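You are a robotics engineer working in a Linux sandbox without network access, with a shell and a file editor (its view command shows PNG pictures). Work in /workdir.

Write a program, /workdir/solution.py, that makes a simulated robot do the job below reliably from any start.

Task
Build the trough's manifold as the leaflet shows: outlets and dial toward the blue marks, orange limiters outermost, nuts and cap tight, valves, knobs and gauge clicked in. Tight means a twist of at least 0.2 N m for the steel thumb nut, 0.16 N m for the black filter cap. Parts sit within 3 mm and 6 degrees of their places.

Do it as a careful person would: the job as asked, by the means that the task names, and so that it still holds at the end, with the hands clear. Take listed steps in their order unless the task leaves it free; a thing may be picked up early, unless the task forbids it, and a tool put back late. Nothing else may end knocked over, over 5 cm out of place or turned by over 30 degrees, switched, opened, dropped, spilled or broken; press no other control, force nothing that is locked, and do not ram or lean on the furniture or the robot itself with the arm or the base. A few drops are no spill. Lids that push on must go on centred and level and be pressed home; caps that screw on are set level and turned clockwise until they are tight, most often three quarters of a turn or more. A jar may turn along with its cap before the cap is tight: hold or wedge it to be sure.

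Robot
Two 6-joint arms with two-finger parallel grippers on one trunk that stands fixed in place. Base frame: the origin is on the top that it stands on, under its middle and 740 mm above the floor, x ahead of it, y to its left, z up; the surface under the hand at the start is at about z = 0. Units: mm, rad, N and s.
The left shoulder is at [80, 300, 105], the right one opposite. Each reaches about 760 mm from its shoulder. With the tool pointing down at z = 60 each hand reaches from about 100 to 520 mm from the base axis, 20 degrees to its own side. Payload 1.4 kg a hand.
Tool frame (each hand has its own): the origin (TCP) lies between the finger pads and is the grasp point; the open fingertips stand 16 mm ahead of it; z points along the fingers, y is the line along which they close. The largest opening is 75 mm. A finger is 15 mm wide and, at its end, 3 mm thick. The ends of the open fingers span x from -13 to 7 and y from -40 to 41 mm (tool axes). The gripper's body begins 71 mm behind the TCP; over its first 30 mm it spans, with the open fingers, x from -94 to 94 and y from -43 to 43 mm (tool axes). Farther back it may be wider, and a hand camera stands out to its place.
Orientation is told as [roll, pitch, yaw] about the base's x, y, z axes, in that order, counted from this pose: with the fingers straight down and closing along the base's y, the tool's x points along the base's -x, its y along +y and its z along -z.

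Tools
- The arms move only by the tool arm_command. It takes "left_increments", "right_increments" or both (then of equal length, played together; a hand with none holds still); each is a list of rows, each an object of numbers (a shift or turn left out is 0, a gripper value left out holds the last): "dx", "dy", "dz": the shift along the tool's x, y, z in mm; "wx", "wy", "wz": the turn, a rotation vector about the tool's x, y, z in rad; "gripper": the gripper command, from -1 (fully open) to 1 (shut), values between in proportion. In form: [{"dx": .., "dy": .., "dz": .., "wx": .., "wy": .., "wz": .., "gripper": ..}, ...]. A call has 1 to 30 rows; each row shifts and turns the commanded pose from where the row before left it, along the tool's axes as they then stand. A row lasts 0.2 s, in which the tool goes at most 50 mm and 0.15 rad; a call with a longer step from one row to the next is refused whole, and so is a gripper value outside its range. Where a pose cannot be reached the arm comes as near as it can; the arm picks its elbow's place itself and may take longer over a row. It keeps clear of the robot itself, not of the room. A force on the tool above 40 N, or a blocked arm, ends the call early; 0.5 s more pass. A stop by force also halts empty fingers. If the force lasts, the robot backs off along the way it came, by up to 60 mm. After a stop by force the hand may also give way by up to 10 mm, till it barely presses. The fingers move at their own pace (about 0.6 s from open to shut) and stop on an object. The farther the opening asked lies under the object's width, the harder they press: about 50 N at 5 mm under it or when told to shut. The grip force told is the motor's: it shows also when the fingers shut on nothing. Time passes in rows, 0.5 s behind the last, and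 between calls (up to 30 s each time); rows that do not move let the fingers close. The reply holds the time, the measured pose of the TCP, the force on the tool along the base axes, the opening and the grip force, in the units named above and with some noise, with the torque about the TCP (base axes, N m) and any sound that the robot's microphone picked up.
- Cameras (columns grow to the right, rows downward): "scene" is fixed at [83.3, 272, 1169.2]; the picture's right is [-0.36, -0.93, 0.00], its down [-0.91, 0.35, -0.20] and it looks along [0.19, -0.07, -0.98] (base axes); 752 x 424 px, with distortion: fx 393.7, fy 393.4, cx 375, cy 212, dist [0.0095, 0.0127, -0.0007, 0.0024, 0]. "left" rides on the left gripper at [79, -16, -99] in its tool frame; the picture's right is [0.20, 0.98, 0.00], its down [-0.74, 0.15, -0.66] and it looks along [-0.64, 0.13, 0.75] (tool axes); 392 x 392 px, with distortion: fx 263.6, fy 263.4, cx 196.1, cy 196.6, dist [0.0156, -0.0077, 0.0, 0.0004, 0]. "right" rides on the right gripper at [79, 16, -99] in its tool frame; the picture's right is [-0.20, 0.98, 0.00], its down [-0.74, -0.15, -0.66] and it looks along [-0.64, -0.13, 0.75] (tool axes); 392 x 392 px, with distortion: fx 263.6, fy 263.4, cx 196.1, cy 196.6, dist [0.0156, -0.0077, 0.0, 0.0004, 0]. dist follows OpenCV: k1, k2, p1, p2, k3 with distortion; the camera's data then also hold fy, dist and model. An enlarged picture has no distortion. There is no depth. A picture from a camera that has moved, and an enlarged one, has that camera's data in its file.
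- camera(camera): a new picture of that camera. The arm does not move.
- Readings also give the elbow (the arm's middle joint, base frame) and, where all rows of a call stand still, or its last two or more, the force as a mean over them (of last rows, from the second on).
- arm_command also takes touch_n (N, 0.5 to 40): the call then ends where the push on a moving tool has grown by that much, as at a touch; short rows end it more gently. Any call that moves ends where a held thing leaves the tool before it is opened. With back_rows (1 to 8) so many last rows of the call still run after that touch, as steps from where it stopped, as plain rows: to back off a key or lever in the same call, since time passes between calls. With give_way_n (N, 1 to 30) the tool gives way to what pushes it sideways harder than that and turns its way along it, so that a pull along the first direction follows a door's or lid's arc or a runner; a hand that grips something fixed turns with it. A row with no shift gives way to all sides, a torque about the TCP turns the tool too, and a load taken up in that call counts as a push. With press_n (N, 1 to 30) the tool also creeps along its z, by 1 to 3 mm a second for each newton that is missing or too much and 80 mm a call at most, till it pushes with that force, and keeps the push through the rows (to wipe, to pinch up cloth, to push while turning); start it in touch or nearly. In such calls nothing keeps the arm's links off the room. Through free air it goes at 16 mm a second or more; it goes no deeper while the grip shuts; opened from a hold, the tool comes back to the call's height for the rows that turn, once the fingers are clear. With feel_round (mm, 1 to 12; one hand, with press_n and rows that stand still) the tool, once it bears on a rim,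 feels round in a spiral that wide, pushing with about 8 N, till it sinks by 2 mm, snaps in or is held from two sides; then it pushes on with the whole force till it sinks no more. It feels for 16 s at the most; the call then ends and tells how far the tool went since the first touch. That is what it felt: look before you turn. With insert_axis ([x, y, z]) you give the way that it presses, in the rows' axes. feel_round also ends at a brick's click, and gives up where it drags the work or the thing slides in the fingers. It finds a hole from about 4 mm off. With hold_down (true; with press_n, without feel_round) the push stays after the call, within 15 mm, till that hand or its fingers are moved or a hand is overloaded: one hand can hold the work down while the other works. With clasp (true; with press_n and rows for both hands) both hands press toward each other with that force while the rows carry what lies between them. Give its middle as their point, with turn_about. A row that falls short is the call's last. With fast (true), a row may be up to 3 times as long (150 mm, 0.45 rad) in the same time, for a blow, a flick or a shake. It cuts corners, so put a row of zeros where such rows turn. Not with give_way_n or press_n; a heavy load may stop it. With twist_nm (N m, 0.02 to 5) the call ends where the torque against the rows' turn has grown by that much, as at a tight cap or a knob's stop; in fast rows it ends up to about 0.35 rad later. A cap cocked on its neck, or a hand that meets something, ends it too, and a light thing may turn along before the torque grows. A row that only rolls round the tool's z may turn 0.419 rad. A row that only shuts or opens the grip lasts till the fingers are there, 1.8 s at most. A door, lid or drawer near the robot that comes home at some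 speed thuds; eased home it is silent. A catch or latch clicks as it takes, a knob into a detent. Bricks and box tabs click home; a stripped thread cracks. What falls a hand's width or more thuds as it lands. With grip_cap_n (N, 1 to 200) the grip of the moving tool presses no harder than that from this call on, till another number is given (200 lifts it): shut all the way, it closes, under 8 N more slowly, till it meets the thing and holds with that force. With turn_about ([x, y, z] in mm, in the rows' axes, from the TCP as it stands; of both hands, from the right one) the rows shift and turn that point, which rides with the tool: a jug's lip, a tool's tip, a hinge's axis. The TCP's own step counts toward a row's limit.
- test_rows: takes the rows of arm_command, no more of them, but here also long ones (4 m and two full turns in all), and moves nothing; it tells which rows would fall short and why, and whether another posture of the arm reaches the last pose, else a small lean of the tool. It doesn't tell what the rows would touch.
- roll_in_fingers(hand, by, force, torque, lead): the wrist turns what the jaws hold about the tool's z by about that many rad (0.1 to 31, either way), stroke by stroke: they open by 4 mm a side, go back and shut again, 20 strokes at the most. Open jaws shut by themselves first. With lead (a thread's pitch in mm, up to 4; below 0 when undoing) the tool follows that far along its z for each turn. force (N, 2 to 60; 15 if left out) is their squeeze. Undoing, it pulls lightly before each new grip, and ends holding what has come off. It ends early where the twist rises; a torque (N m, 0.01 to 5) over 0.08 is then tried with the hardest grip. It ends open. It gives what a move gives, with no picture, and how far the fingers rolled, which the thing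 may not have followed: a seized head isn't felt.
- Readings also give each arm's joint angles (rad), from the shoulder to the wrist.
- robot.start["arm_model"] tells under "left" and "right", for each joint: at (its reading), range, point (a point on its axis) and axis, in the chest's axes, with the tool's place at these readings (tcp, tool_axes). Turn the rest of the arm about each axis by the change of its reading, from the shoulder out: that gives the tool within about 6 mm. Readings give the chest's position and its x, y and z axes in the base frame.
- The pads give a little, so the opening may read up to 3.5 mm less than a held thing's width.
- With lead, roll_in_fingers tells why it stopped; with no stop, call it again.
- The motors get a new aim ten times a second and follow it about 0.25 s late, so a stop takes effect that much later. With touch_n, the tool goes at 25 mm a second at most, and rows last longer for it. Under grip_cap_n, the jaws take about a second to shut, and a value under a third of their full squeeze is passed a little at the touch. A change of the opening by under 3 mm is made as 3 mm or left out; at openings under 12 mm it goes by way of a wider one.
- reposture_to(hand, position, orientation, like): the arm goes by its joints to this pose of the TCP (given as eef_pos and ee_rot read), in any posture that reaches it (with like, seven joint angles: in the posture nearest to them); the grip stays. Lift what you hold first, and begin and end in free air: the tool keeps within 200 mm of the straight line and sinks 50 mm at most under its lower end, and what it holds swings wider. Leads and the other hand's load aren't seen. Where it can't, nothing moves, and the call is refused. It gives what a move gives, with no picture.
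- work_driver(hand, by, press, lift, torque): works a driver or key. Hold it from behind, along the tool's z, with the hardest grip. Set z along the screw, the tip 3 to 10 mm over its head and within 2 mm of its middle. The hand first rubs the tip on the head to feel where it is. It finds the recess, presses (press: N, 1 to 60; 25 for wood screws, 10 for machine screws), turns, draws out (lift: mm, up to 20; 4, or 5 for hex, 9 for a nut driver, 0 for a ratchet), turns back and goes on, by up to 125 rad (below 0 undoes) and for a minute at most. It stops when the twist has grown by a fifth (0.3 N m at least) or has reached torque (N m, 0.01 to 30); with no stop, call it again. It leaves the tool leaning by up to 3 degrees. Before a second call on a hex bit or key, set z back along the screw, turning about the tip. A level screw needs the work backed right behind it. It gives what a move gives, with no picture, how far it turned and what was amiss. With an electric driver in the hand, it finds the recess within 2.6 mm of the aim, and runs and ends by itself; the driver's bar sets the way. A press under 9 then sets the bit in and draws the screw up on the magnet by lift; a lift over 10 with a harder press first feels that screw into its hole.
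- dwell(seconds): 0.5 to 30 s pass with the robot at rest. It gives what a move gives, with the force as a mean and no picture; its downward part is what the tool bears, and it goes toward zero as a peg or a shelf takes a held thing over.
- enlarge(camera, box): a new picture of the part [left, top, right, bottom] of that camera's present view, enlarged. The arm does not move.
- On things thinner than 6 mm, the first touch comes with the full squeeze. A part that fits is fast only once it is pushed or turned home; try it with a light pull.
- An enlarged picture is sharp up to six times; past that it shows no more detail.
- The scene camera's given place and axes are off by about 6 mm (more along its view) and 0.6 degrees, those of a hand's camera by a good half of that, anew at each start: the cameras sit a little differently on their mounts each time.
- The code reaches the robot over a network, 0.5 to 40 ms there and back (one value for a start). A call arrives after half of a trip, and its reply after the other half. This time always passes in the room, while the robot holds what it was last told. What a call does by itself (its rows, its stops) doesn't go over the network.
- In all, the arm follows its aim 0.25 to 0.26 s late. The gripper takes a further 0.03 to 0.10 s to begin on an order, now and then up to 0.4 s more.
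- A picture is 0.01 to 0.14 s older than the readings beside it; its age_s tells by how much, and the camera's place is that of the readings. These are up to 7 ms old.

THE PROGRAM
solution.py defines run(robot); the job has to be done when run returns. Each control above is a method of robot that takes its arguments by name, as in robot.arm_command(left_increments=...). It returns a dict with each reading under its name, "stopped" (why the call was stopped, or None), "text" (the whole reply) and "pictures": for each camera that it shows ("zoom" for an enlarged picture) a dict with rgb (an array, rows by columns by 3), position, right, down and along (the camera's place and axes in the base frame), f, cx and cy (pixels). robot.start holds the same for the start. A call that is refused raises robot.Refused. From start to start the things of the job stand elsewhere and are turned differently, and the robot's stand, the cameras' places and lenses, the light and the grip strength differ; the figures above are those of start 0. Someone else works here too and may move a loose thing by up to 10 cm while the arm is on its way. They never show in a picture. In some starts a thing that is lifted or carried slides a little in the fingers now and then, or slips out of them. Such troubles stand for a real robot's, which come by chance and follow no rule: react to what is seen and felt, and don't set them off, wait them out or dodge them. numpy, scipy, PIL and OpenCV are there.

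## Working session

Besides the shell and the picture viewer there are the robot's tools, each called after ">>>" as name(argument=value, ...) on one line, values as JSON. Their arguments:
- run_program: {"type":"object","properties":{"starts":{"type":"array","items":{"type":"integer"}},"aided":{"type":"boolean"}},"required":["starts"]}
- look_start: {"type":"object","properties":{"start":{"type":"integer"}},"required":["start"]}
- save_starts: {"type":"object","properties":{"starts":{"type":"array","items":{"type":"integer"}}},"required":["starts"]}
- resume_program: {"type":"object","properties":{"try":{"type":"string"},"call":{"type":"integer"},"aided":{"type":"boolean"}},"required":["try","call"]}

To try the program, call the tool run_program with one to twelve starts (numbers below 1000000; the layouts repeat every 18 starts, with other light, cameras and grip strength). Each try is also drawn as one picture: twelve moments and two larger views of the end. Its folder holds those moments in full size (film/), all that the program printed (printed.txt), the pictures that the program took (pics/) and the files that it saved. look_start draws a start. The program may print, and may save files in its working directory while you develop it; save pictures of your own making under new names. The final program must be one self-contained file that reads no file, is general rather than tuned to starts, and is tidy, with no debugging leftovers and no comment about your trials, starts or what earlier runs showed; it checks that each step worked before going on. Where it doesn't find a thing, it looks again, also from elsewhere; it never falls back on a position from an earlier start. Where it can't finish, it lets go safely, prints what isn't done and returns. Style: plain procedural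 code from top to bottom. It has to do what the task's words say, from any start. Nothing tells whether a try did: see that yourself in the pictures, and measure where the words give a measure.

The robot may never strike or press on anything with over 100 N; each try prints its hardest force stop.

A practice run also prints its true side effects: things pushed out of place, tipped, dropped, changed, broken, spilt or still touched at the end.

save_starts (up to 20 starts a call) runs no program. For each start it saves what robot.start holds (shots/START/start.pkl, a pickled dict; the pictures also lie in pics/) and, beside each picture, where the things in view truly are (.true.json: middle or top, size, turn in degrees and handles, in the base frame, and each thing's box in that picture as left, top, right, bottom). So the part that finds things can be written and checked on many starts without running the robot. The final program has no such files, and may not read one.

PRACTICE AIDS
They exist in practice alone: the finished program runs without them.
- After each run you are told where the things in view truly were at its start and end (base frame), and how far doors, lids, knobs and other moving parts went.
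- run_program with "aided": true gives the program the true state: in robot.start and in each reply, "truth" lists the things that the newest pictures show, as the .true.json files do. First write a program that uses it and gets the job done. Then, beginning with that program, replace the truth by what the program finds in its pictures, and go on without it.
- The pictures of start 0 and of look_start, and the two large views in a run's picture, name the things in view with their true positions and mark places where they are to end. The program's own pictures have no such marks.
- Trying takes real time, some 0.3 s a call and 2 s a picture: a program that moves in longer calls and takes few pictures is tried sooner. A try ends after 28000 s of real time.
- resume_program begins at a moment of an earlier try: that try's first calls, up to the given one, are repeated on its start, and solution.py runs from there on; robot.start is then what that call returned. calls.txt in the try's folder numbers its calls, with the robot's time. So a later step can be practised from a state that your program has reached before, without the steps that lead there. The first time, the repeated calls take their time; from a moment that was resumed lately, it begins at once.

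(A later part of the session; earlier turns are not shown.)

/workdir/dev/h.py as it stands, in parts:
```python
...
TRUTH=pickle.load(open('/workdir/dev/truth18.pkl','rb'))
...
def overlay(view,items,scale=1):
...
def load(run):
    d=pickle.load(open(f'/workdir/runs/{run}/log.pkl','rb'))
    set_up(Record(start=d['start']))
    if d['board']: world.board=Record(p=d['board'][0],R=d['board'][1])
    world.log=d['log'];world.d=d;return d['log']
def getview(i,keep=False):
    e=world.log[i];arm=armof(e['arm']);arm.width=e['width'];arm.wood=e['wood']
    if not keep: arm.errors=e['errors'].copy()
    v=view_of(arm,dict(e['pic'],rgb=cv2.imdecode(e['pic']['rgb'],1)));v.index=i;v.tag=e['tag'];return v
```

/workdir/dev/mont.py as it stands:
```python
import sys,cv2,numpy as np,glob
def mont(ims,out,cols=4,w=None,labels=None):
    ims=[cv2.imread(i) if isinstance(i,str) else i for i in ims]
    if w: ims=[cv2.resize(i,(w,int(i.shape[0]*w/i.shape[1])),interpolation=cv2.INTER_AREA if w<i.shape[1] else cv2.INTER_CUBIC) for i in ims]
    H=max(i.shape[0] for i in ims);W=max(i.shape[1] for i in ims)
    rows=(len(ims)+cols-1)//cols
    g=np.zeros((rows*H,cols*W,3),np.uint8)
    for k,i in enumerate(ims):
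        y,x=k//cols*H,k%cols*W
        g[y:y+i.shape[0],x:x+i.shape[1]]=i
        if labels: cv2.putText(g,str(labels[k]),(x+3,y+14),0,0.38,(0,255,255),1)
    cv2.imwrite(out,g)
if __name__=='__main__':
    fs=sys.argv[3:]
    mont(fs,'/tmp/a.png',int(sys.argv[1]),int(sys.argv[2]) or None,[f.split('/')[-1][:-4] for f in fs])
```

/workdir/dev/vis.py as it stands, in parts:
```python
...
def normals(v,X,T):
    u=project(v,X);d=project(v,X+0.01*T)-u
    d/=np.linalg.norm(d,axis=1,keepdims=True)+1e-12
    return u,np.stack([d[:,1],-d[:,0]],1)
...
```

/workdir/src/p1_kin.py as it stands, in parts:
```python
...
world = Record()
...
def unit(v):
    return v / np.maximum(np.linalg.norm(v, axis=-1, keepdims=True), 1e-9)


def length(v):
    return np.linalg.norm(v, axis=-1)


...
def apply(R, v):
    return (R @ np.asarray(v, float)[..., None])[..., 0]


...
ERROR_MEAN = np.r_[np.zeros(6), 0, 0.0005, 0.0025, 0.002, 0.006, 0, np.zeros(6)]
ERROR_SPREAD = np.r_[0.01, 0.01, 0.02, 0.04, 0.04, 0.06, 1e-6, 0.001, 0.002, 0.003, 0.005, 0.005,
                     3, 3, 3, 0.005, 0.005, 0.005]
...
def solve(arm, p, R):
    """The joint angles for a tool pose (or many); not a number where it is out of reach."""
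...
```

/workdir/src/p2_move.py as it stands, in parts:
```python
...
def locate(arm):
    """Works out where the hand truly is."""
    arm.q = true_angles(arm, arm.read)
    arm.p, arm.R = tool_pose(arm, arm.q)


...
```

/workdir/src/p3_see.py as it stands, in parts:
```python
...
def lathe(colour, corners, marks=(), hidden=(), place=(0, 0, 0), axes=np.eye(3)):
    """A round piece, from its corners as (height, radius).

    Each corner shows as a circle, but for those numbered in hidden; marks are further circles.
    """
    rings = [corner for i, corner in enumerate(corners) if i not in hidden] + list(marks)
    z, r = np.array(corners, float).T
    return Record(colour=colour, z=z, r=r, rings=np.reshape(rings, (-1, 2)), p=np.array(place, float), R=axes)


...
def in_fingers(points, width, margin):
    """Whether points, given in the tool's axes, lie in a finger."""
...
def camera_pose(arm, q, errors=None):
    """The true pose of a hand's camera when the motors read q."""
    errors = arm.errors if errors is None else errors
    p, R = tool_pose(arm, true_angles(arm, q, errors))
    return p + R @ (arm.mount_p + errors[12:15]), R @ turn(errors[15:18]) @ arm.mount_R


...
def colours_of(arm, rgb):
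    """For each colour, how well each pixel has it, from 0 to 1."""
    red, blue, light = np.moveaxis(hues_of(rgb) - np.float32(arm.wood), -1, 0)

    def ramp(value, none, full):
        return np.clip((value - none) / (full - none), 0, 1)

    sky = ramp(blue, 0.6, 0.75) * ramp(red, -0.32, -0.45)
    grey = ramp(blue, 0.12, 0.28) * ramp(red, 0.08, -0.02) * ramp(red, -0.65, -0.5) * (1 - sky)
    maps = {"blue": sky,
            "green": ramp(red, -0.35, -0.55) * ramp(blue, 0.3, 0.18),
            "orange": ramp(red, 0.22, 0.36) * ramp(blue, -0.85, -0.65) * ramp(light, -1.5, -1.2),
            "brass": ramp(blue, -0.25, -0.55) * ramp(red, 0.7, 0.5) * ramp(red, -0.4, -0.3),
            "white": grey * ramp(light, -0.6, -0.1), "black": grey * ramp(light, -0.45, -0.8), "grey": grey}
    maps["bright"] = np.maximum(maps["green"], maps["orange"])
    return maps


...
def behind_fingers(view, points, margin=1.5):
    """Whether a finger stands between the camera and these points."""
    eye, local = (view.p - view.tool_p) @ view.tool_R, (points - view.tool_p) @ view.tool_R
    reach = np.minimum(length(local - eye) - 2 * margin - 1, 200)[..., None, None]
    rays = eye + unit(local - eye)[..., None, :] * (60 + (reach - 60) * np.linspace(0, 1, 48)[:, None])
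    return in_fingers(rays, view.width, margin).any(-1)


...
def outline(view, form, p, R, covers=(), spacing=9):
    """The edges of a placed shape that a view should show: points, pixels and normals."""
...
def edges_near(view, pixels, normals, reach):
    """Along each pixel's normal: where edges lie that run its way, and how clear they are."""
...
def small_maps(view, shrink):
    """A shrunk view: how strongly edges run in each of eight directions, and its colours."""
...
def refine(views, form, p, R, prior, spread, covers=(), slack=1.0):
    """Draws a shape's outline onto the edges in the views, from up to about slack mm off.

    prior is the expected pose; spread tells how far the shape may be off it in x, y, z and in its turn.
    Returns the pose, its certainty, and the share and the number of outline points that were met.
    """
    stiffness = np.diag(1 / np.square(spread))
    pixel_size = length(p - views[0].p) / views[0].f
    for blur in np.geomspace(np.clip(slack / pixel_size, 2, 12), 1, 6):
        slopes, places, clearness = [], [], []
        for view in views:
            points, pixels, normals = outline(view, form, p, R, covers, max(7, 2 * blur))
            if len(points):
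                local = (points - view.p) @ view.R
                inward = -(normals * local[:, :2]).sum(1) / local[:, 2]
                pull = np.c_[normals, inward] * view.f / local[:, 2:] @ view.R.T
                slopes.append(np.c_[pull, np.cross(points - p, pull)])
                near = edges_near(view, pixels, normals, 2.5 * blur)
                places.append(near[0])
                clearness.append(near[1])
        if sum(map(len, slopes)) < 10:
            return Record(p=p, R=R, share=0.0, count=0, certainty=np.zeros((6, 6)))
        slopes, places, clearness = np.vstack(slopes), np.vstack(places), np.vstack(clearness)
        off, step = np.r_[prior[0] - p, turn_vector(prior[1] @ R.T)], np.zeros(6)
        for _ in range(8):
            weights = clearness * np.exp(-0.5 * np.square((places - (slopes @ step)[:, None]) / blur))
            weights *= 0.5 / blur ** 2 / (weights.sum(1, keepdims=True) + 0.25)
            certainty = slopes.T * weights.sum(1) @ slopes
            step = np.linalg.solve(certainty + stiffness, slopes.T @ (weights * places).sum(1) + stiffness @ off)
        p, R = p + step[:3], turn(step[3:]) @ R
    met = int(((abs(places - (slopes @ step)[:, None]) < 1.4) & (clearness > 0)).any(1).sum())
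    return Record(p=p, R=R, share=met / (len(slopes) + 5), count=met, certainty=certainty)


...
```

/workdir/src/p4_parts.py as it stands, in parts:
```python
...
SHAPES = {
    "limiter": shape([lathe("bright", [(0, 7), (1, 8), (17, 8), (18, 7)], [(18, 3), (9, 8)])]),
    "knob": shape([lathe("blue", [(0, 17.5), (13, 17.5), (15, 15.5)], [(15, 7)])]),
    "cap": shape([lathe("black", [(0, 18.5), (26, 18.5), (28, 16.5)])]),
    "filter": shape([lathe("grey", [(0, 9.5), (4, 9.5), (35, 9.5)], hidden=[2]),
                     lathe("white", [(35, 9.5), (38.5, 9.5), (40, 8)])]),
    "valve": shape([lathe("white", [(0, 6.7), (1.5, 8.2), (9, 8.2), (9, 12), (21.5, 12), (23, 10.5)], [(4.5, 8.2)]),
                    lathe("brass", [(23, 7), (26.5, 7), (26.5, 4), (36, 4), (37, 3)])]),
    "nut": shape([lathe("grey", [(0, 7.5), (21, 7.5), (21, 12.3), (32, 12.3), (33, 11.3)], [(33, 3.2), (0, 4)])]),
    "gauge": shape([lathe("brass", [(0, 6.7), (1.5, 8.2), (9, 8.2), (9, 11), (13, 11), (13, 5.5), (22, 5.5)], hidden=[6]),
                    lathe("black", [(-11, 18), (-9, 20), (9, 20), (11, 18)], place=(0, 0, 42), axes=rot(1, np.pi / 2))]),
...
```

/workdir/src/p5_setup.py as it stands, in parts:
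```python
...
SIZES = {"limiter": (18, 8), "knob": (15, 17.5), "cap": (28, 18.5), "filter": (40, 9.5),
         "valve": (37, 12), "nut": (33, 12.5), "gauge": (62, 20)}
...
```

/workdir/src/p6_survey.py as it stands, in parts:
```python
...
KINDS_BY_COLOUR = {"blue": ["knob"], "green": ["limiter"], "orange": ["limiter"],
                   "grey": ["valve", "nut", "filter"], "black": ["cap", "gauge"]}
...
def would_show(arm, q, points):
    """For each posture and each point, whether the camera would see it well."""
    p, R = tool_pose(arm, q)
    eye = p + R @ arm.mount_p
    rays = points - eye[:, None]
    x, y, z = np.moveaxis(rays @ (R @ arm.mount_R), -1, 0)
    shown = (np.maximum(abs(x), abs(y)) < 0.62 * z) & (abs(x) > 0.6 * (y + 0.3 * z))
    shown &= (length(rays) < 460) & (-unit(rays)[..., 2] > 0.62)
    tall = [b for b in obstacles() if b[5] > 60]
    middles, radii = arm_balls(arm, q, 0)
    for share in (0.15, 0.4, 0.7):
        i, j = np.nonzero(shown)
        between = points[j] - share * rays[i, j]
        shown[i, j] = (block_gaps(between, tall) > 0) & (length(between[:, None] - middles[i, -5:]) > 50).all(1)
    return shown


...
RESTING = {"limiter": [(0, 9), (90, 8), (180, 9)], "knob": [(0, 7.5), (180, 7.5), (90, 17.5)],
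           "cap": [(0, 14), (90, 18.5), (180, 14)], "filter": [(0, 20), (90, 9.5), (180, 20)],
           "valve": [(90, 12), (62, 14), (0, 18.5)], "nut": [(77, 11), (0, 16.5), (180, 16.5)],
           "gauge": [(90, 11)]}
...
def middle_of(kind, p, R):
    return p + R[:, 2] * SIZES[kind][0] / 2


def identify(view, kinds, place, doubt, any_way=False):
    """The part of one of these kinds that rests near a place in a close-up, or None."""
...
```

View /tmp/a.png

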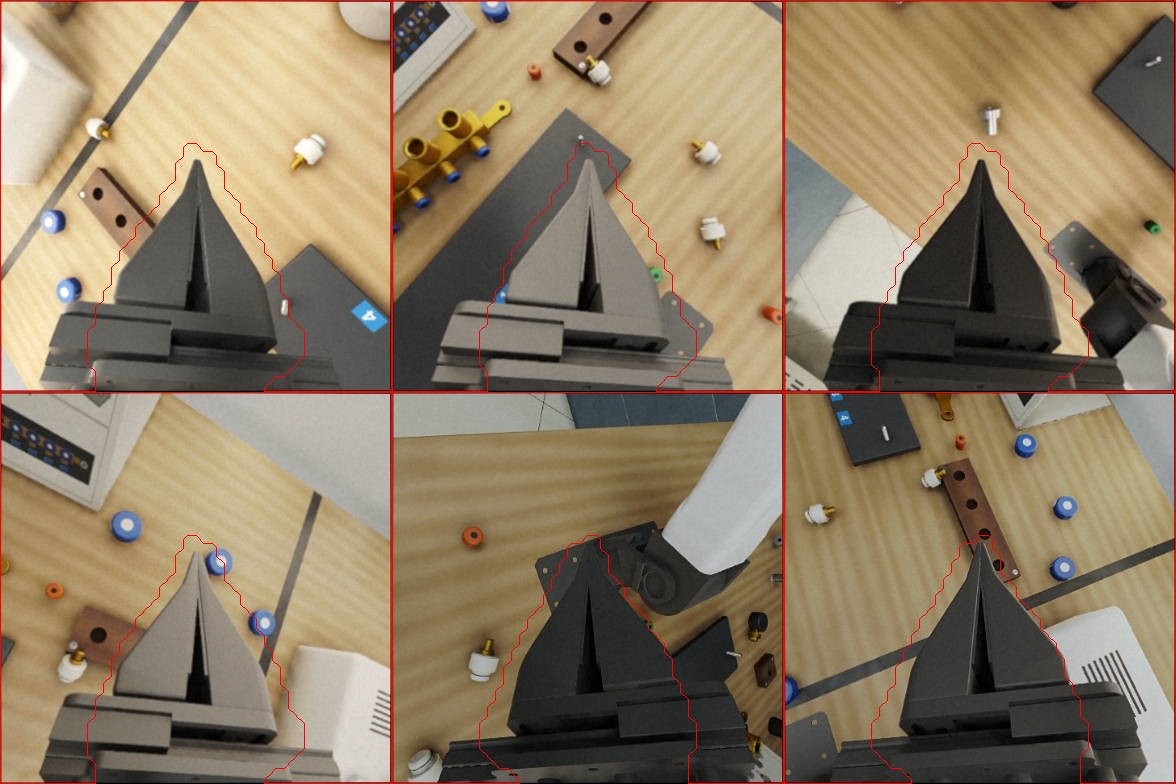

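```bash
cd /workdir; python - <<'E'
s=open('src/p3_see.py').read()
s=s.replace('sky = ramp(blue, 0.6, 0.75) * ramp(red, -0.32, -0.45)','sky = ramp(blue - red, 0.8, 1.05) * ramp(red, -0.25, -0.35) * ramp(blue, 0.3, 0.45)')
s=s.replace('''        slopes, places, clearness = [], [], []
''','''        slopes, places, clearness, counts = [], [], [], []
''').replace('''                clearness.append(near[1])
''','''                clearness.append(near[1])
                crowded = (length(pixels[:, None] - pixels) < 6) & (abs(normals @ normals.T) > 0.8)
                counts.append(1 / crowded.sum(1))
''').replace('''np.vstack(places), np.vstack(clearness)
''','''np.vstack(places), np.vstack(clearness)
        counts = np.concatenate(counts)
''').replace('''weights *= 0.5 / blur ** 2 / (weights.sum(1, keepdims=True) + 0.25)''','''weights *= (counts / blur ** 2 / (weights.sum(1) + 0.25))[:, None]''').replace('''    met = int(((abs(places - (slopes @ step)[:, None]) < 1.4) & (clearness > 0)).any(1).sum())
    return Record(p=p, R=R, share=met / (len(slopes) + 5), count=met, certainty=certainty)''','''    met = counts[((abs(places - (slopes @ step)[:, None]) < 1.4) & (clearness > 0)).any(1)].sum()
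    return Record(p=p, R=R, share=met / (counts.sum() + 5), count=met, certainty=certainty)''')
s=s.replace('''    return in_fingers(rays, view.width, margin).any(-1)''','''    seen = (points - view.p) @ view.R
    return in_fingers(rays, view.width, margin).any(-1) | (seen[..., 1] > 0.35 * seen[..., 2])''')
open('src/p3_see.py','w').write(s)
s=open('src/p6_survey.py').read()
s=s.replace('''(abs(x) > 0.6 * (y + 0.3 * z))''','''(abs(x) > 0.7 * (y + 0.3 * z)) & (y < 0.28 * z)''')
s+='''

# ---------------------------------------------------------------- learning the arms' errors

def note_sighting(view, fit):
    """Keeps a part that rests on the bench as a landmark."""
    tilt, height = RESTING[fit.kind][0]
    if abs(np.degrees(np.arccos(fit.R[2, 2].clip(-1, 1))) - tilt) < 10:
        world.sightings.append(Record(arm=view.arm, read=view.read, kind=fit.kind, height=height, tilt=tilt,
                                      seen=(middle_of(fit.kind, fit.p, fit.R) - view.p) @ view.R,
                                      axis=fit.R[:, 2] @ view.R))


def calibrate(within):
    """Fits both arms' errors so that all sightings of a part, up to within mm apart, agree."""
    sightings = [s for arm in world.arms for s in world.sightings if s.arm is arm]
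    if not sightings:
        return
    reads = [np.reshape([s.read for s in sightings if s.arm is arm], (-1, 6)) for arm in world.arms]
    seen, axis, height, tilt, kind = (np.array([getattr(s, key) for s in sightings])
                                      for key in ("seen", "axis", "height", "tilt", "kind"))
    far = length(seen)

    def placed(x):
        errors = ERROR_MEAN + ERROR_SPREAD * x.reshape(2, -1)
        poses = [camera_pose(arm, q, e) for arm, q, e in zip(world.arms, reads, errors)]
        p, R = (np.concatenate(both) for both in zip(*poses))
        rays = apply(R, seen)
        scale = (height - p[:, 2]) / rays[:, 2]
        return (p + rays * scale[:, None])[:, :2], scale, apply(R, axis)

    def misses(x):
        ground, scale, axes = placed(x)
        lean = np.where(tilt[:, None] == 0, axes[:, :2], (axes[:, 2:] - np.cos(np.radians(tilt))[:, None]) * [1, 0])
        apart = (ground - same @ ground) / (0.2 + far[:, None] / 600)
        return np.r_[apart.ravel(), (scale - 1) / 0.005, lean.ravel() / 0.02]

    def costs(x):
        miss = misses(x)
        return np.r_[np.sign(miss) * np.sqrt(4 * np.log1p(miss ** 2 / 4)), x]

    x = np.ravel([(arm.errors - ERROR_MEAN) / ERROR_SPREAD for arm in world.arms])
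    for rough, reach in ((True, within), (False, within), (False, min(within, 8))):
        ground = placed(x)[0]
        same = (length(ground[:, None] - ground) < reach) & (kind[:, None] == kind)
        same = same / far ** 2 / (same / far ** 2).sum(1, keepdims=True)
        result = least_squares((lambda x: np.r_[misses(x) / 5, x]) if rough else costs, x,
                               loss="soft_l1" if rough else "linear", ftol=1e-4, max_nfev=15)
        x = result.x
    doubts = np.linalg.inv(result.jac.T @ result.jac)
    for i, arm in enumerate(world.arms):
        own = slice(18 * i, 18 * i + 18)
        arm.errors = ERROR_MEAN + ERROR_SPREAD * x[own]
        arm.doubts = doubts[own, own]
        locate(arm)
    return misses(x), sightings, placed(x)
'''
open('src/p6_survey.py','w').write(s)
E
cat > /tmp/t.py <<'E'
exec(open('/workdir/dev/h.py').read())
s=int(sys.argv[1])
L=load(f'013_start{s}');out=[];t=time.time()
for rnd in range(2):
  world.sightings=[];out=[]
  for i,e in enumerate(L):
    if e['tag'] and e['tag'][0]=='spot':
        _,col,pl,sc,j=e['tag']
        if rnd==1 and i not in good: continue
        v=getview(i,keep=True)
        if rnd==0:
            kinds=KINDS_BY_COLOUR[col]
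            if small_maps(v,4)['blue'][30:68,30:68].mean()>.15: kinds=['knob']
            if col=='grey' and small_maps(v,4)['grey'].mean()>.3: continue
            f=identify(v,kinds,pl,15)
        else:
            k,loc=good[i];f=identify(v,[k],v.p+v.R@loc,1)
        if f.share>.55 and f.colour>.3 and f.count>45:
            note_sighting(v,f);out.append((i,f,(middle_of(f.kind,f.p,f.R)-v.p)@v.R))
  good={i:(f.kind,loc) for i,f,loc in out}
  t1=time.time();calibrate(40);m,S,(g,sc,ax)=calibrate(20);t1=time.time()-t1
n=len(S);print(s,'n',n,[sum(x.arm is a for x in S) for a in world.arms],'t %.1f'%t1,'xy',np.percentile(abs(m[:2*n]),[50,90]),'scale',np.percentile(abs(m[2*n:3*n]),[50,90]),'lean',np.percentile(abs(m[3*n:]),[50,90]))
for a in world.arms:
    k=np.r_[[1000]*12,1,1,1,1000,1000,1000];print(' ',a.name[0],(a.errors*k).round(1));print('   sd',(np.sqrt(np.diag(a.doubts))*ERROR_SPREAD*k).round(1))
print('  ',{k:(round(float(np.median([c for c,x in zip(sc,S) if x.kind==k])-1)*100,1),round(float(np.median([f.share for _,f,_ in out if f.kind==k])),2)) for k in SIZES if any(x.kind==k for x in S)})
T=np.array([t['centre'][:2] for t in TRUTH[s] if 'centre' in t]);d=g[:,None]-T;d=d[np.arange(n),length(d).argmin(1)];d=d[length(d)<12];print('   vs truth',d.mean(0),d.std(0))
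pickle.dump((out,[a.errors for a in world.arms]),open(f'/tmp/fits{s}.pkl','wb'))
E
export OMP_NUM_THREADS=1; (for s in 0 5 11; do python /tmp/t.py $s; done >/tmp/o1) & (for s in 1 8 17; do python /tmp/t.py $s; done > /tmp/o2); wait; cat /tmp/o1 /tmp/o2
```

```text
0 n 58 [28, 30] t 0.5 xy [0.51 1.88] scale [1.11 3.57] lean [0.35 0.94]
  l [ -4.9  14.9 -11.8   9.9  21.1  98.3  -0.   -0.3   0.8   0.8   5.4   0.1   1.   -1.2   1.5   2.5  -0.6   1. ]
   sd [1.7 4.2 9.1 5.2 1.2 5.4 0.  0.3 1.4 2.2 4.5 5.  1.2 1.  0.9 2.5 2.7 4.9]
  r [ 13.6   1.9 -16.2  47.5  69.3 -45.   -0.    0.4   1.3   2.2   4.8   0.   -2.5  -3.3   4.1  -4.2   0.6   0.7]
   sd [1.8 5.2 9.8 3.6 1.3 5.2 0.  0.3 1.6 1.7 4.3 5.  0.8 0.9 0.8 2.4 2.4 4.9]
   {'limiter': (-1.6, 0.82), 'knob': (0.3, 0.91), 'cap': (-0.0, 0.89), 'filter': (0.3, 0.89), 'valve': (0.6, 0.73), 'nut': (0.1, 0.69), 'gauge': (0.4, 0.89)}
   vs truth [-5.38 -3.36] [3.77 3.53]
5 n 55 [26, 29] t 0.5 xy [0.47 1.06] scale [1.08 4.9 ] lean [0.38 1.06]
  l [-10.    5.   -7.8  15.7 -17.4  -0.1  -0.    0.1   0.9   3.2   5.9  -0.1   3.1   1.2  -1.9  -6.5   2.3  -0.5]
   sd [1.7 3.7 9.2 4.5 1.6 5.4 0.  0.4 1.6 2.4 4.5 5.  1.  0.9 0.9 2.5 2.4 4.9]
  r [ -0.6  -3.3 -14.   27.8  25.2 -28.2  -0.    0.2   3.4   5.6   8.3   0.1   3.1   2.7  -7.2   2.1  -2.2  -1. ]
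   sd [1.8 5.3 9.9 4.4 1.4 5.3 0.  0.3 1.5 2.  4.5 5.  0.9 1.  0.9 2.3 2.3 4.9]
   {'limiter': (-1.8, 0.82), 'knob': (0.1, 0.92), 'cap': (5.0, 0.92), 'filter': (-0.3, 0.88), 'valve': (0.5, 0.68), 'nut': (0.7, 0.67), 'gauge': (-0.3, 0.8)}
   vs truth [-4.14 -4.05] [2.11 2.86]
11 n 70 [35, 35] t 0.5 xy [0.5  1.46] scale [1.23 3.92] lean [0.32 0.97]
  l [-10.2  -4.1  13.1  -1.4   5.9  15.5   0.    0.8   1.1   2.1   4.4   0.2   0.7   1.   -1.5   6.   -1.3  -0.3]
   sd [1.3 3.4 8.6 3.6 2.  5.2 0.  0.2 1.4 2.2 4.2 5.  0.8 0.8 0.8 2.2 2.4 4.9]
  r [-6.5 -8.4  4.2 36.8 20.2 -9.2 -0.   1.   1.2 -0.9  9.7  0.1  0.7  1.5 -2.9 -1.5 -6.3 -0.6]
   sd [1.4 3.8 9.8 4.3 1.2 5.2 0.  0.2 1.5 2.3 4.5 5.  0.8 0.9 1.  1.9 2.2 4.9]
   {'limiter': (-2.0, 0.81), 'knob': (-0.3, 0.92), 'cap': (-0.4, 0.88), 'filter': (0.4, 0.86), 'valve': (0.4, 0.77), 'nut': (0.1, 0.69), 'gauge': (-0.2, 0.76)}
   vs truth [-7.14 -3.42] [2.54 1.98]
1 n 54 [24, 30] t 0.6 xy [0.66 2.14] scale [0.9  3.64] lean [0.33 1.01]
  l [ -5.7   9.7 -15.7  -1.  -53.2  47.   -0.    0.6   2.2   6.2   7.   -0.1   3.    2.   -0.6  -0.7  -3.6  -0.5]
   sd [1.8 3.8 9.  5.1 1.6 5.5 0.  0.3 1.5 2.3 4.6 5.  1.1 0.9 1.  2.5 2.4 4.9]
  r [  5.5   0.8 -27.9  10.6  -4.6 -56.2   0.    0.2   2.8   1.3   5.4   0.1  -4.6  -2.    2.8   0.2  -3.6   0.1]
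   sd [1.8 5.1 9.1 3.8 1.2 5.4 0.  0.3 1.4 2.  4.2 5.  0.9 1.  0.8 2.3 2.4 4.9]
   {'limiter': (-0.6, 0.83), 'knob': (-0.2, 0.92), 'cap': (0.1, 0.91), 'filter': (0.4, 0.87), 'valve': (0.7, 0.73), 'nut': (1.6, 0.69), 'gauge': (-0.3, 0.85)}
   vs truth [-1.17  5.14] [3.26 2.26]
8 n 75 [28, 47] t 0.5 xy [0.65 1.65] scale [1.76 3.87] lean [0.37 1.14]
  l [  1.9   1.5 -16.1   6.7  10.2  41.5  -0.    0.9   0.7   0.8   3.3   0.1   3.    0.8  -3.5   4.7   4.9  -0.1]
   sd [1.9 3.7 8.5 4.6 1.9 5.3 0.  0.3 1.3 2.2 4.5 5.  1.1 0.9 1.1 2.7 2.7 4.9]
  r [ -0.2 -13.4  -4.4  -4.1   7.4 -52.2  -0.    1.7   2.2  -0.4   4.9  -0.1  -2.   -1.2  -4.5   0.7   9.   -0. ]
   sd [1.3 4.  8.9 3.1 1.4 5.2 0.  0.2 1.4 2.  4.1 5.  0.7 0.9 0.7 2.  2.2 4.9]
   {'limiter': (-1.8, 0.81), 'knob': (0.3, 0.93), 'cap': (0.2, 0.85), 'filter': (-0.6, 0.86), 'valve': (0.7, 0.74), 'nut': (0.8, 0.63), 'gauge': (-0.6, 0.73)}
   vs truth [-0.07 -2.61] [1.16 2.81]
17 n 46 [20, 26] t 0.4 xy [0.46 1.27] scale [0.78 3.96] lean [0.26 0.78]
  l [ -4.3 -22.5  -6.2 -59.7 -28.1  19.   -0.    1.4   3.9   5.    4.5  -0.2   5.2  -0.6  -3.9   2.8  -1.9   0.1]
   sd [1.5 5.3 8.7 5.4 2.5 5.4 0.  0.3 1.5 2.4 4.6 5.  0.9 1.  1.1 3.  2.8 4.9]
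  r [  3.5 -10.7  -9.5 -53.8  -9.5  29.6   0.    1.2   2.1  -0.6   6.6   0.    0.2   1.8  -6.9  -2.   -1.4  -0.4]
   sd [ 2.   4.2 10.5  5.   1.3  5.2  0.   0.3  1.5  2.2  4.6  5.   1.1  0.9  1.2  1.8  2.7  4.9]
   {'limiter': (-2.1, 0.81), 'knob': (-0.4, 0.91), 'cap': (0.1, 0.89), 'filter': (0.2, 0.87), 'valve': (-0.2, 0.68), 'nut': (0.5, 0.66), 'gauge': (-0.7, 0.75)}
   vs truth [10.35  2.63] [0.68 1.3 ]
```

```bash
cd /workdir; cat > dev/shapefit.py <<'E'
def shapefit(kind,items,fix,iters=5,blur0=2.5):
    """items: list of (view,p,R,covers). fix: list of (piece,'z'|'r',value) held"""
    form=SHAPES[kind];items=[list(x) for x in items]
    for it in range(iters):
        blur=max(1.0,blur0*0.75**it)
        var=[(k,w,v) for k,pc in enumerate(form.pieces) for w,col in (('z',0),('r',1)) for v in sorted(set(np.r_[pc.rings[:,col],getattr(pc,w)].round(6)))]
        if it==0: held=[any(k==f[0] and w==f[1] and abs(v-f[2])<1e-3 for f in fix) for k,w,v in var]
        H=np.eye(len(var))*np.where(held,1e8,4);g=np.zeros(len(var));sh=[];cnt=np.zeros(len(var))
        for x in items:
            v,p,R=x[:3];f=refine([v],form,p,R,(p,R),[5,5,5,.05,.05,.1],slack=0.4);p,R=x[1],x[2]=f.p,f.R;sh.append(f.share)
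            pts,px,n=outline(v,form,p,R,spacing=5)
            if len(pts)<20: continue
            pl,cl=edges_near(v,px,n,6);w=cl*np.exp(-.5*(pl/blur)**2);w/=w.sum(1,keepdims=True)+.25;W=w.sum(1);m=(w*pl).sum(1)/np.maximum(W,1e-9)
            loc=(pts-v.p)@v.R;pull=np.c_[n,-(n*loc[:,:2]).sum(1)/loc[:,2]]*v.f/loc[:,2:]@v.R.T
            A=np.c_[pull,np.cross(pts-p,pull)];B=np.zeros((len(pts),len(var)))
            for j,(k,wh,val) in enumerate(var):
                pc=form.pieces[k];Rr=R@pc.R;l=(pts-p-R@pc.p)@Rr;rr=length(l[:,:2])
                mine=(abs(np.c_[l[:,2],rr][:,None]-pc.rings).max(2)<1e-4).any(1) if len(pc.rings) else np.zeros(len(pts),bool)
                if wh=='z': B[:,j]=(mine&(abs(l[:,2]-val)<1e-4))*(pull@Rr[:,2])
                else: B[:,j]=((abs(rr-val)<1e-4)&(l[:,2]>pc.z[0]-1e-3)&(l[:,2]<pc.z[-1]+1e-3))*(pull*(unit(l*[1,1,0])@Rr.T)).sum(1)
            cnt+=(B!=0).T@W
            AA=np.linalg.inv(A.T*W@A+np.diag([.01]*3+[10]*3));AB=A.T*W@B
            H+=B.T*W@B-AB.T@AA@AB;g+=B.T@(W*m)-AB.T@AA@(A.T@(W*m))
        d=np.linalg.solve(H,g)*1.2
        for k,pc in enumerate(form.pieces):
            for wh,col in (('z',0),('r',1)):
                src=[v for kk,w,v in var if kk==k and w==wh];dd=[x for (kk,w,v),x in zip(var,d) if kk==k and w==wh]
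                pc.rings[:,col]+=np.interp(pc.rings[:,col],src,dd);setattr(pc,wh,getattr(pc,wh)+np.interp(getattr(pc,wh),src,dd))
    print(kind,len(items),'share %.2f'%np.median(sh),'last step %.2f'%abs(d).max())
    for pc in form.pieces: print('   ',[(round(float(a),2),round(float(b),2)) for a,b in zip(pc.z,pc.r)],[tuple(map(float,r.round(2))) for r in pc.rings if not (abs(np.c_[pc.z,pc.r]-r).max(1)<1e-6).any()])
    return items
E
cat > /tmp/t.py <<'E'
exec(open('/workdir/dev/h.py').read());exec(open('/workdir/dev/shapefit.py').read())
FIX=dict(limiter=[(0,'z',18),(0,'r',8)],knob=[(0,'z',15),(0,'r',17.5)],cap=[(0,'z',28),(0,'r',18.5)],filter=[(1,'z',40),(1,'r',9.5)],valve=[(0,'z',9),(0,'r',12)],nut=[(0,'z',0),(0,'z',33)],gauge=[(1,'z',11),(1,'r',20),(0,'z',22)])
for kind in sys.argv[1:]:
    items=[]
    for s in (0,1,5,8,11,17):
        load(f'013_start{s}');out,errs=pickle.load(open(f'/tmp/fits{s}.pkl','rb'))
        for a,e in zip(world.arms,errs): a.errors=e
        c=sorted([x for x in out if x[1].kind==kind and x[1].share>.58],key=lambda x:length(x[2]))[:6]
        for i,f,loc in c:
            v=getview(i,keep=True);items.append((v,v.p+v.R@loc-f.R[:,2]*SIZES[kind][0]/2,f.R))
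    items=shapefit(kind,items,FIX[kind],7)
    print('   z of middle',np.percentile([middle_of(kind,p,R)[2] for v,p,R in items],[25,50,75]),'tilt',np.percentile([np.degrees(np.arccos(R[2,2])) for v,p,R in items],[25,50,75]))
    items.sort(key=lambda x:length(x[1]-x[0].p))
    pickle.dump([overlay(v,[(SHAPES[kind],p,R)],2)[150:-150,150:-150] for v,p,R in items[:3]],open(f'/tmp/ov_{kind}.pkl','wb'))
E
export OMP_NUM_THREADS=1; python /tmp/t.py limiter knob cap filter >/tmp/o1 & python /tmp/t.py valve nut gauge > /tmp/o2; wait; cat /tmp/o1 /tmp/o2; python - <<'E'
import pickle,sys;sys.path.insert(0,'/workdir/dev');from mont import *
mont(sum([pickle.load(open(f'/tmp/ov_{k}.pkl','rb'))[:2] for k in 'limiter cap filter valve nut gauge'.split()],[]),'/tmp/a.png',4)
E
```

```text
valve 36 share 0.73 last step 0.01
    [(-0.15, 6.53), (1.4, 8.07), (9.0, 8.07), (9.0, 12.0), (21.48, 12.0), (23.04, 10.4)] [(4.56, 8.07)]
    [(22.96, 6.76), (26.65, 6.76), (26.65, 3.89), (35.75, 3.89), (36.9, 2.49)] []
   z of middle [13.38 14.4  16.08] tilt [89.25 89.89 90.25]
nut 26 share 0.75 last step 0.00
    [(0.0, 7.52), (21.92, 7.52), (21.92, 12.47), (32.05, 12.47), (33.0, 11.56)] [(33.0, 3.31), (0.0, 4.52)]
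   z of middle [ 9.27 10.42 12.05] tilt [76.71 77.14 77.49]Traceback (most recent call last):
  File "/tmp/t.py", line 11, in <module>
    items=shapefit(kind,items,FIX[kind],7)
  File "<string>", line 28, in shapefit
numpy._core._exceptions._UFuncOutputCastingError: Cannot cast ufunc 'add' output from dtype('float64') to dtype('int64') with casting rule 'same_kind'
Traceback (most recent call last):
  File "/tmp/t.py", line 11, in <module>
    items=shapefit(kind,items,FIX[kind],7)
  File "<string>", line 28, in shapefit
numpy._core._exceptions._UFuncOutputCastingError: Cannot cast ufunc 'add' output from dtype('float64') to dtype('int64') with casting rule 'same_kind'
Traceback (most recent call last):
  File "<stdin>", line 2, in <module>
FileNotFoundError: [Errno 2] No such file or directory: '/tmp/ov_limiter.pkl'
```

View /tmp/a.png

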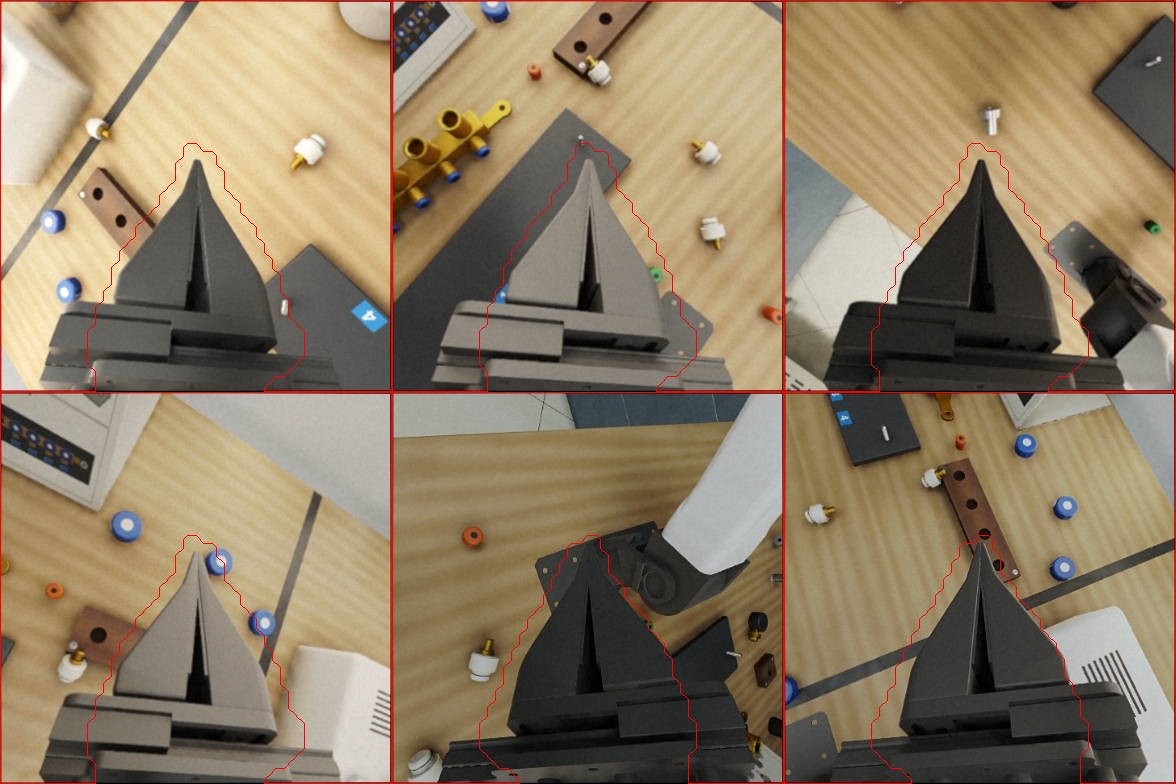

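```bash
cd /workdir; sed -i 's/rings=np.reshape(rings, (-1, 2)), p=np.array(place, float), R=axes)/rings=np.array(rings, float).reshape(-1, 2),\n                  p=np.array(place, float), R=axes)/' src/p3_see.py
sed -i 's/\[(0, 6.7), (1.5, 8.2), (9, 8.2), (9, 12), (21.5, 12), (23, 10.5)\], \[(4.5, 8.2)\]/[(0, 6.5), (1.5, 8), (9, 8), (9, 12), (21.5, 12), (23, 10.5)], [(4.5, 8)]/; s/\[(23, 7), (26.5, 7), (26.5, 4), (36, 4), (37, 3)\]/[(23, 6.8), (26.7, 6.8), (26.7, 3.9), (35.7, 3.9), (37, 2.6)]/; s/\[(0, 7.5), (21, 7.5), (21, 12.3), (32, 12.3), (33, 11.3)\], \[(33, 3.2), (0, 4)\]/[(0, 7.5), (22, 7.5), (22, 12.5), (32, 12.5), (33, 11.5)], [(33, 3.3), (0, 4.5)]/; s/\[(0, 6.7), (1.5, 8.2), (9, 8.2), (9, 11)/[(0, 6.5), (1.5, 8), (9, 8), (9, 11)/' src/p4_parts.py
export OMP_NUM_THREADS=1; python /tmp/t.py limiter knob cap filter >/tmp/o1 & python /tmp/t.py gauge > /tmp/o2; wait; cat /tmp/o1 /tmp/o2; python - <<'E'
import pickle,sys;sys.path.insert(0,'/workdir/dev');from mont import *
mont(sum([pickle.load(open(f'/tmp/ov_{k}.pkl','rb'))[:2] for k in 'limiter filter valve gauge'.split()],[]),'/tmp/b.png',4)
E
```

```text
limiter 36 share 0.87 last step 0.04
    [(-3.04, 6.72), (0.25, 8.0), (16.33, 8.0), (18.0, 6.72)] [(18.0, 2.94), (9.12, 8.0)]
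   z of middle [1.18 3.38 3.95] tilt [0.54 0.81 1.21]
knob 36 share 0.92 last step 0.00
    [(-0.12, 17.5), (12.65, 17.5), (15.0, 15.55)] [(15.0, 7.06)]
   z of middle [5.83 7.4  8.72] tilt [0.62 0.71 1.08]
cap 20 share 0.90 last step 0.00
    [(0.05, 18.5), (25.67, 18.5), (28.0, 16.58)] []
   z of middle [14.03 14.96 15.86] tilt [0.63 0.82 0.96]
filter 16 share 0.87 last step 0.00
    [(1.23, 9.37), (5.56, 9.37), (35.0, 9.37)] []
    [(34.86, 9.5), (38.29, 9.5), (40.0, 8.0)] []
   z of middle [22.12 22.37 23.34] tilt [0.47 0.64 1.06]
gauge 15 share 0.84 last step 0.02
    [(-0.18, 6.44), (1.3, 7.94), (9.29, 7.94), (9.29, 10.93), (14.49, 10.93), (14.49, 5.87), (22.0, 5.87)] []
    [(-10.4, 18.07), (-8.14, 20.0), (8.93, 20.0), (11.0, 18.07)] []
   z of middle [10.73 12.25 12.49] tilt [90.34 91.02 91.61]
```

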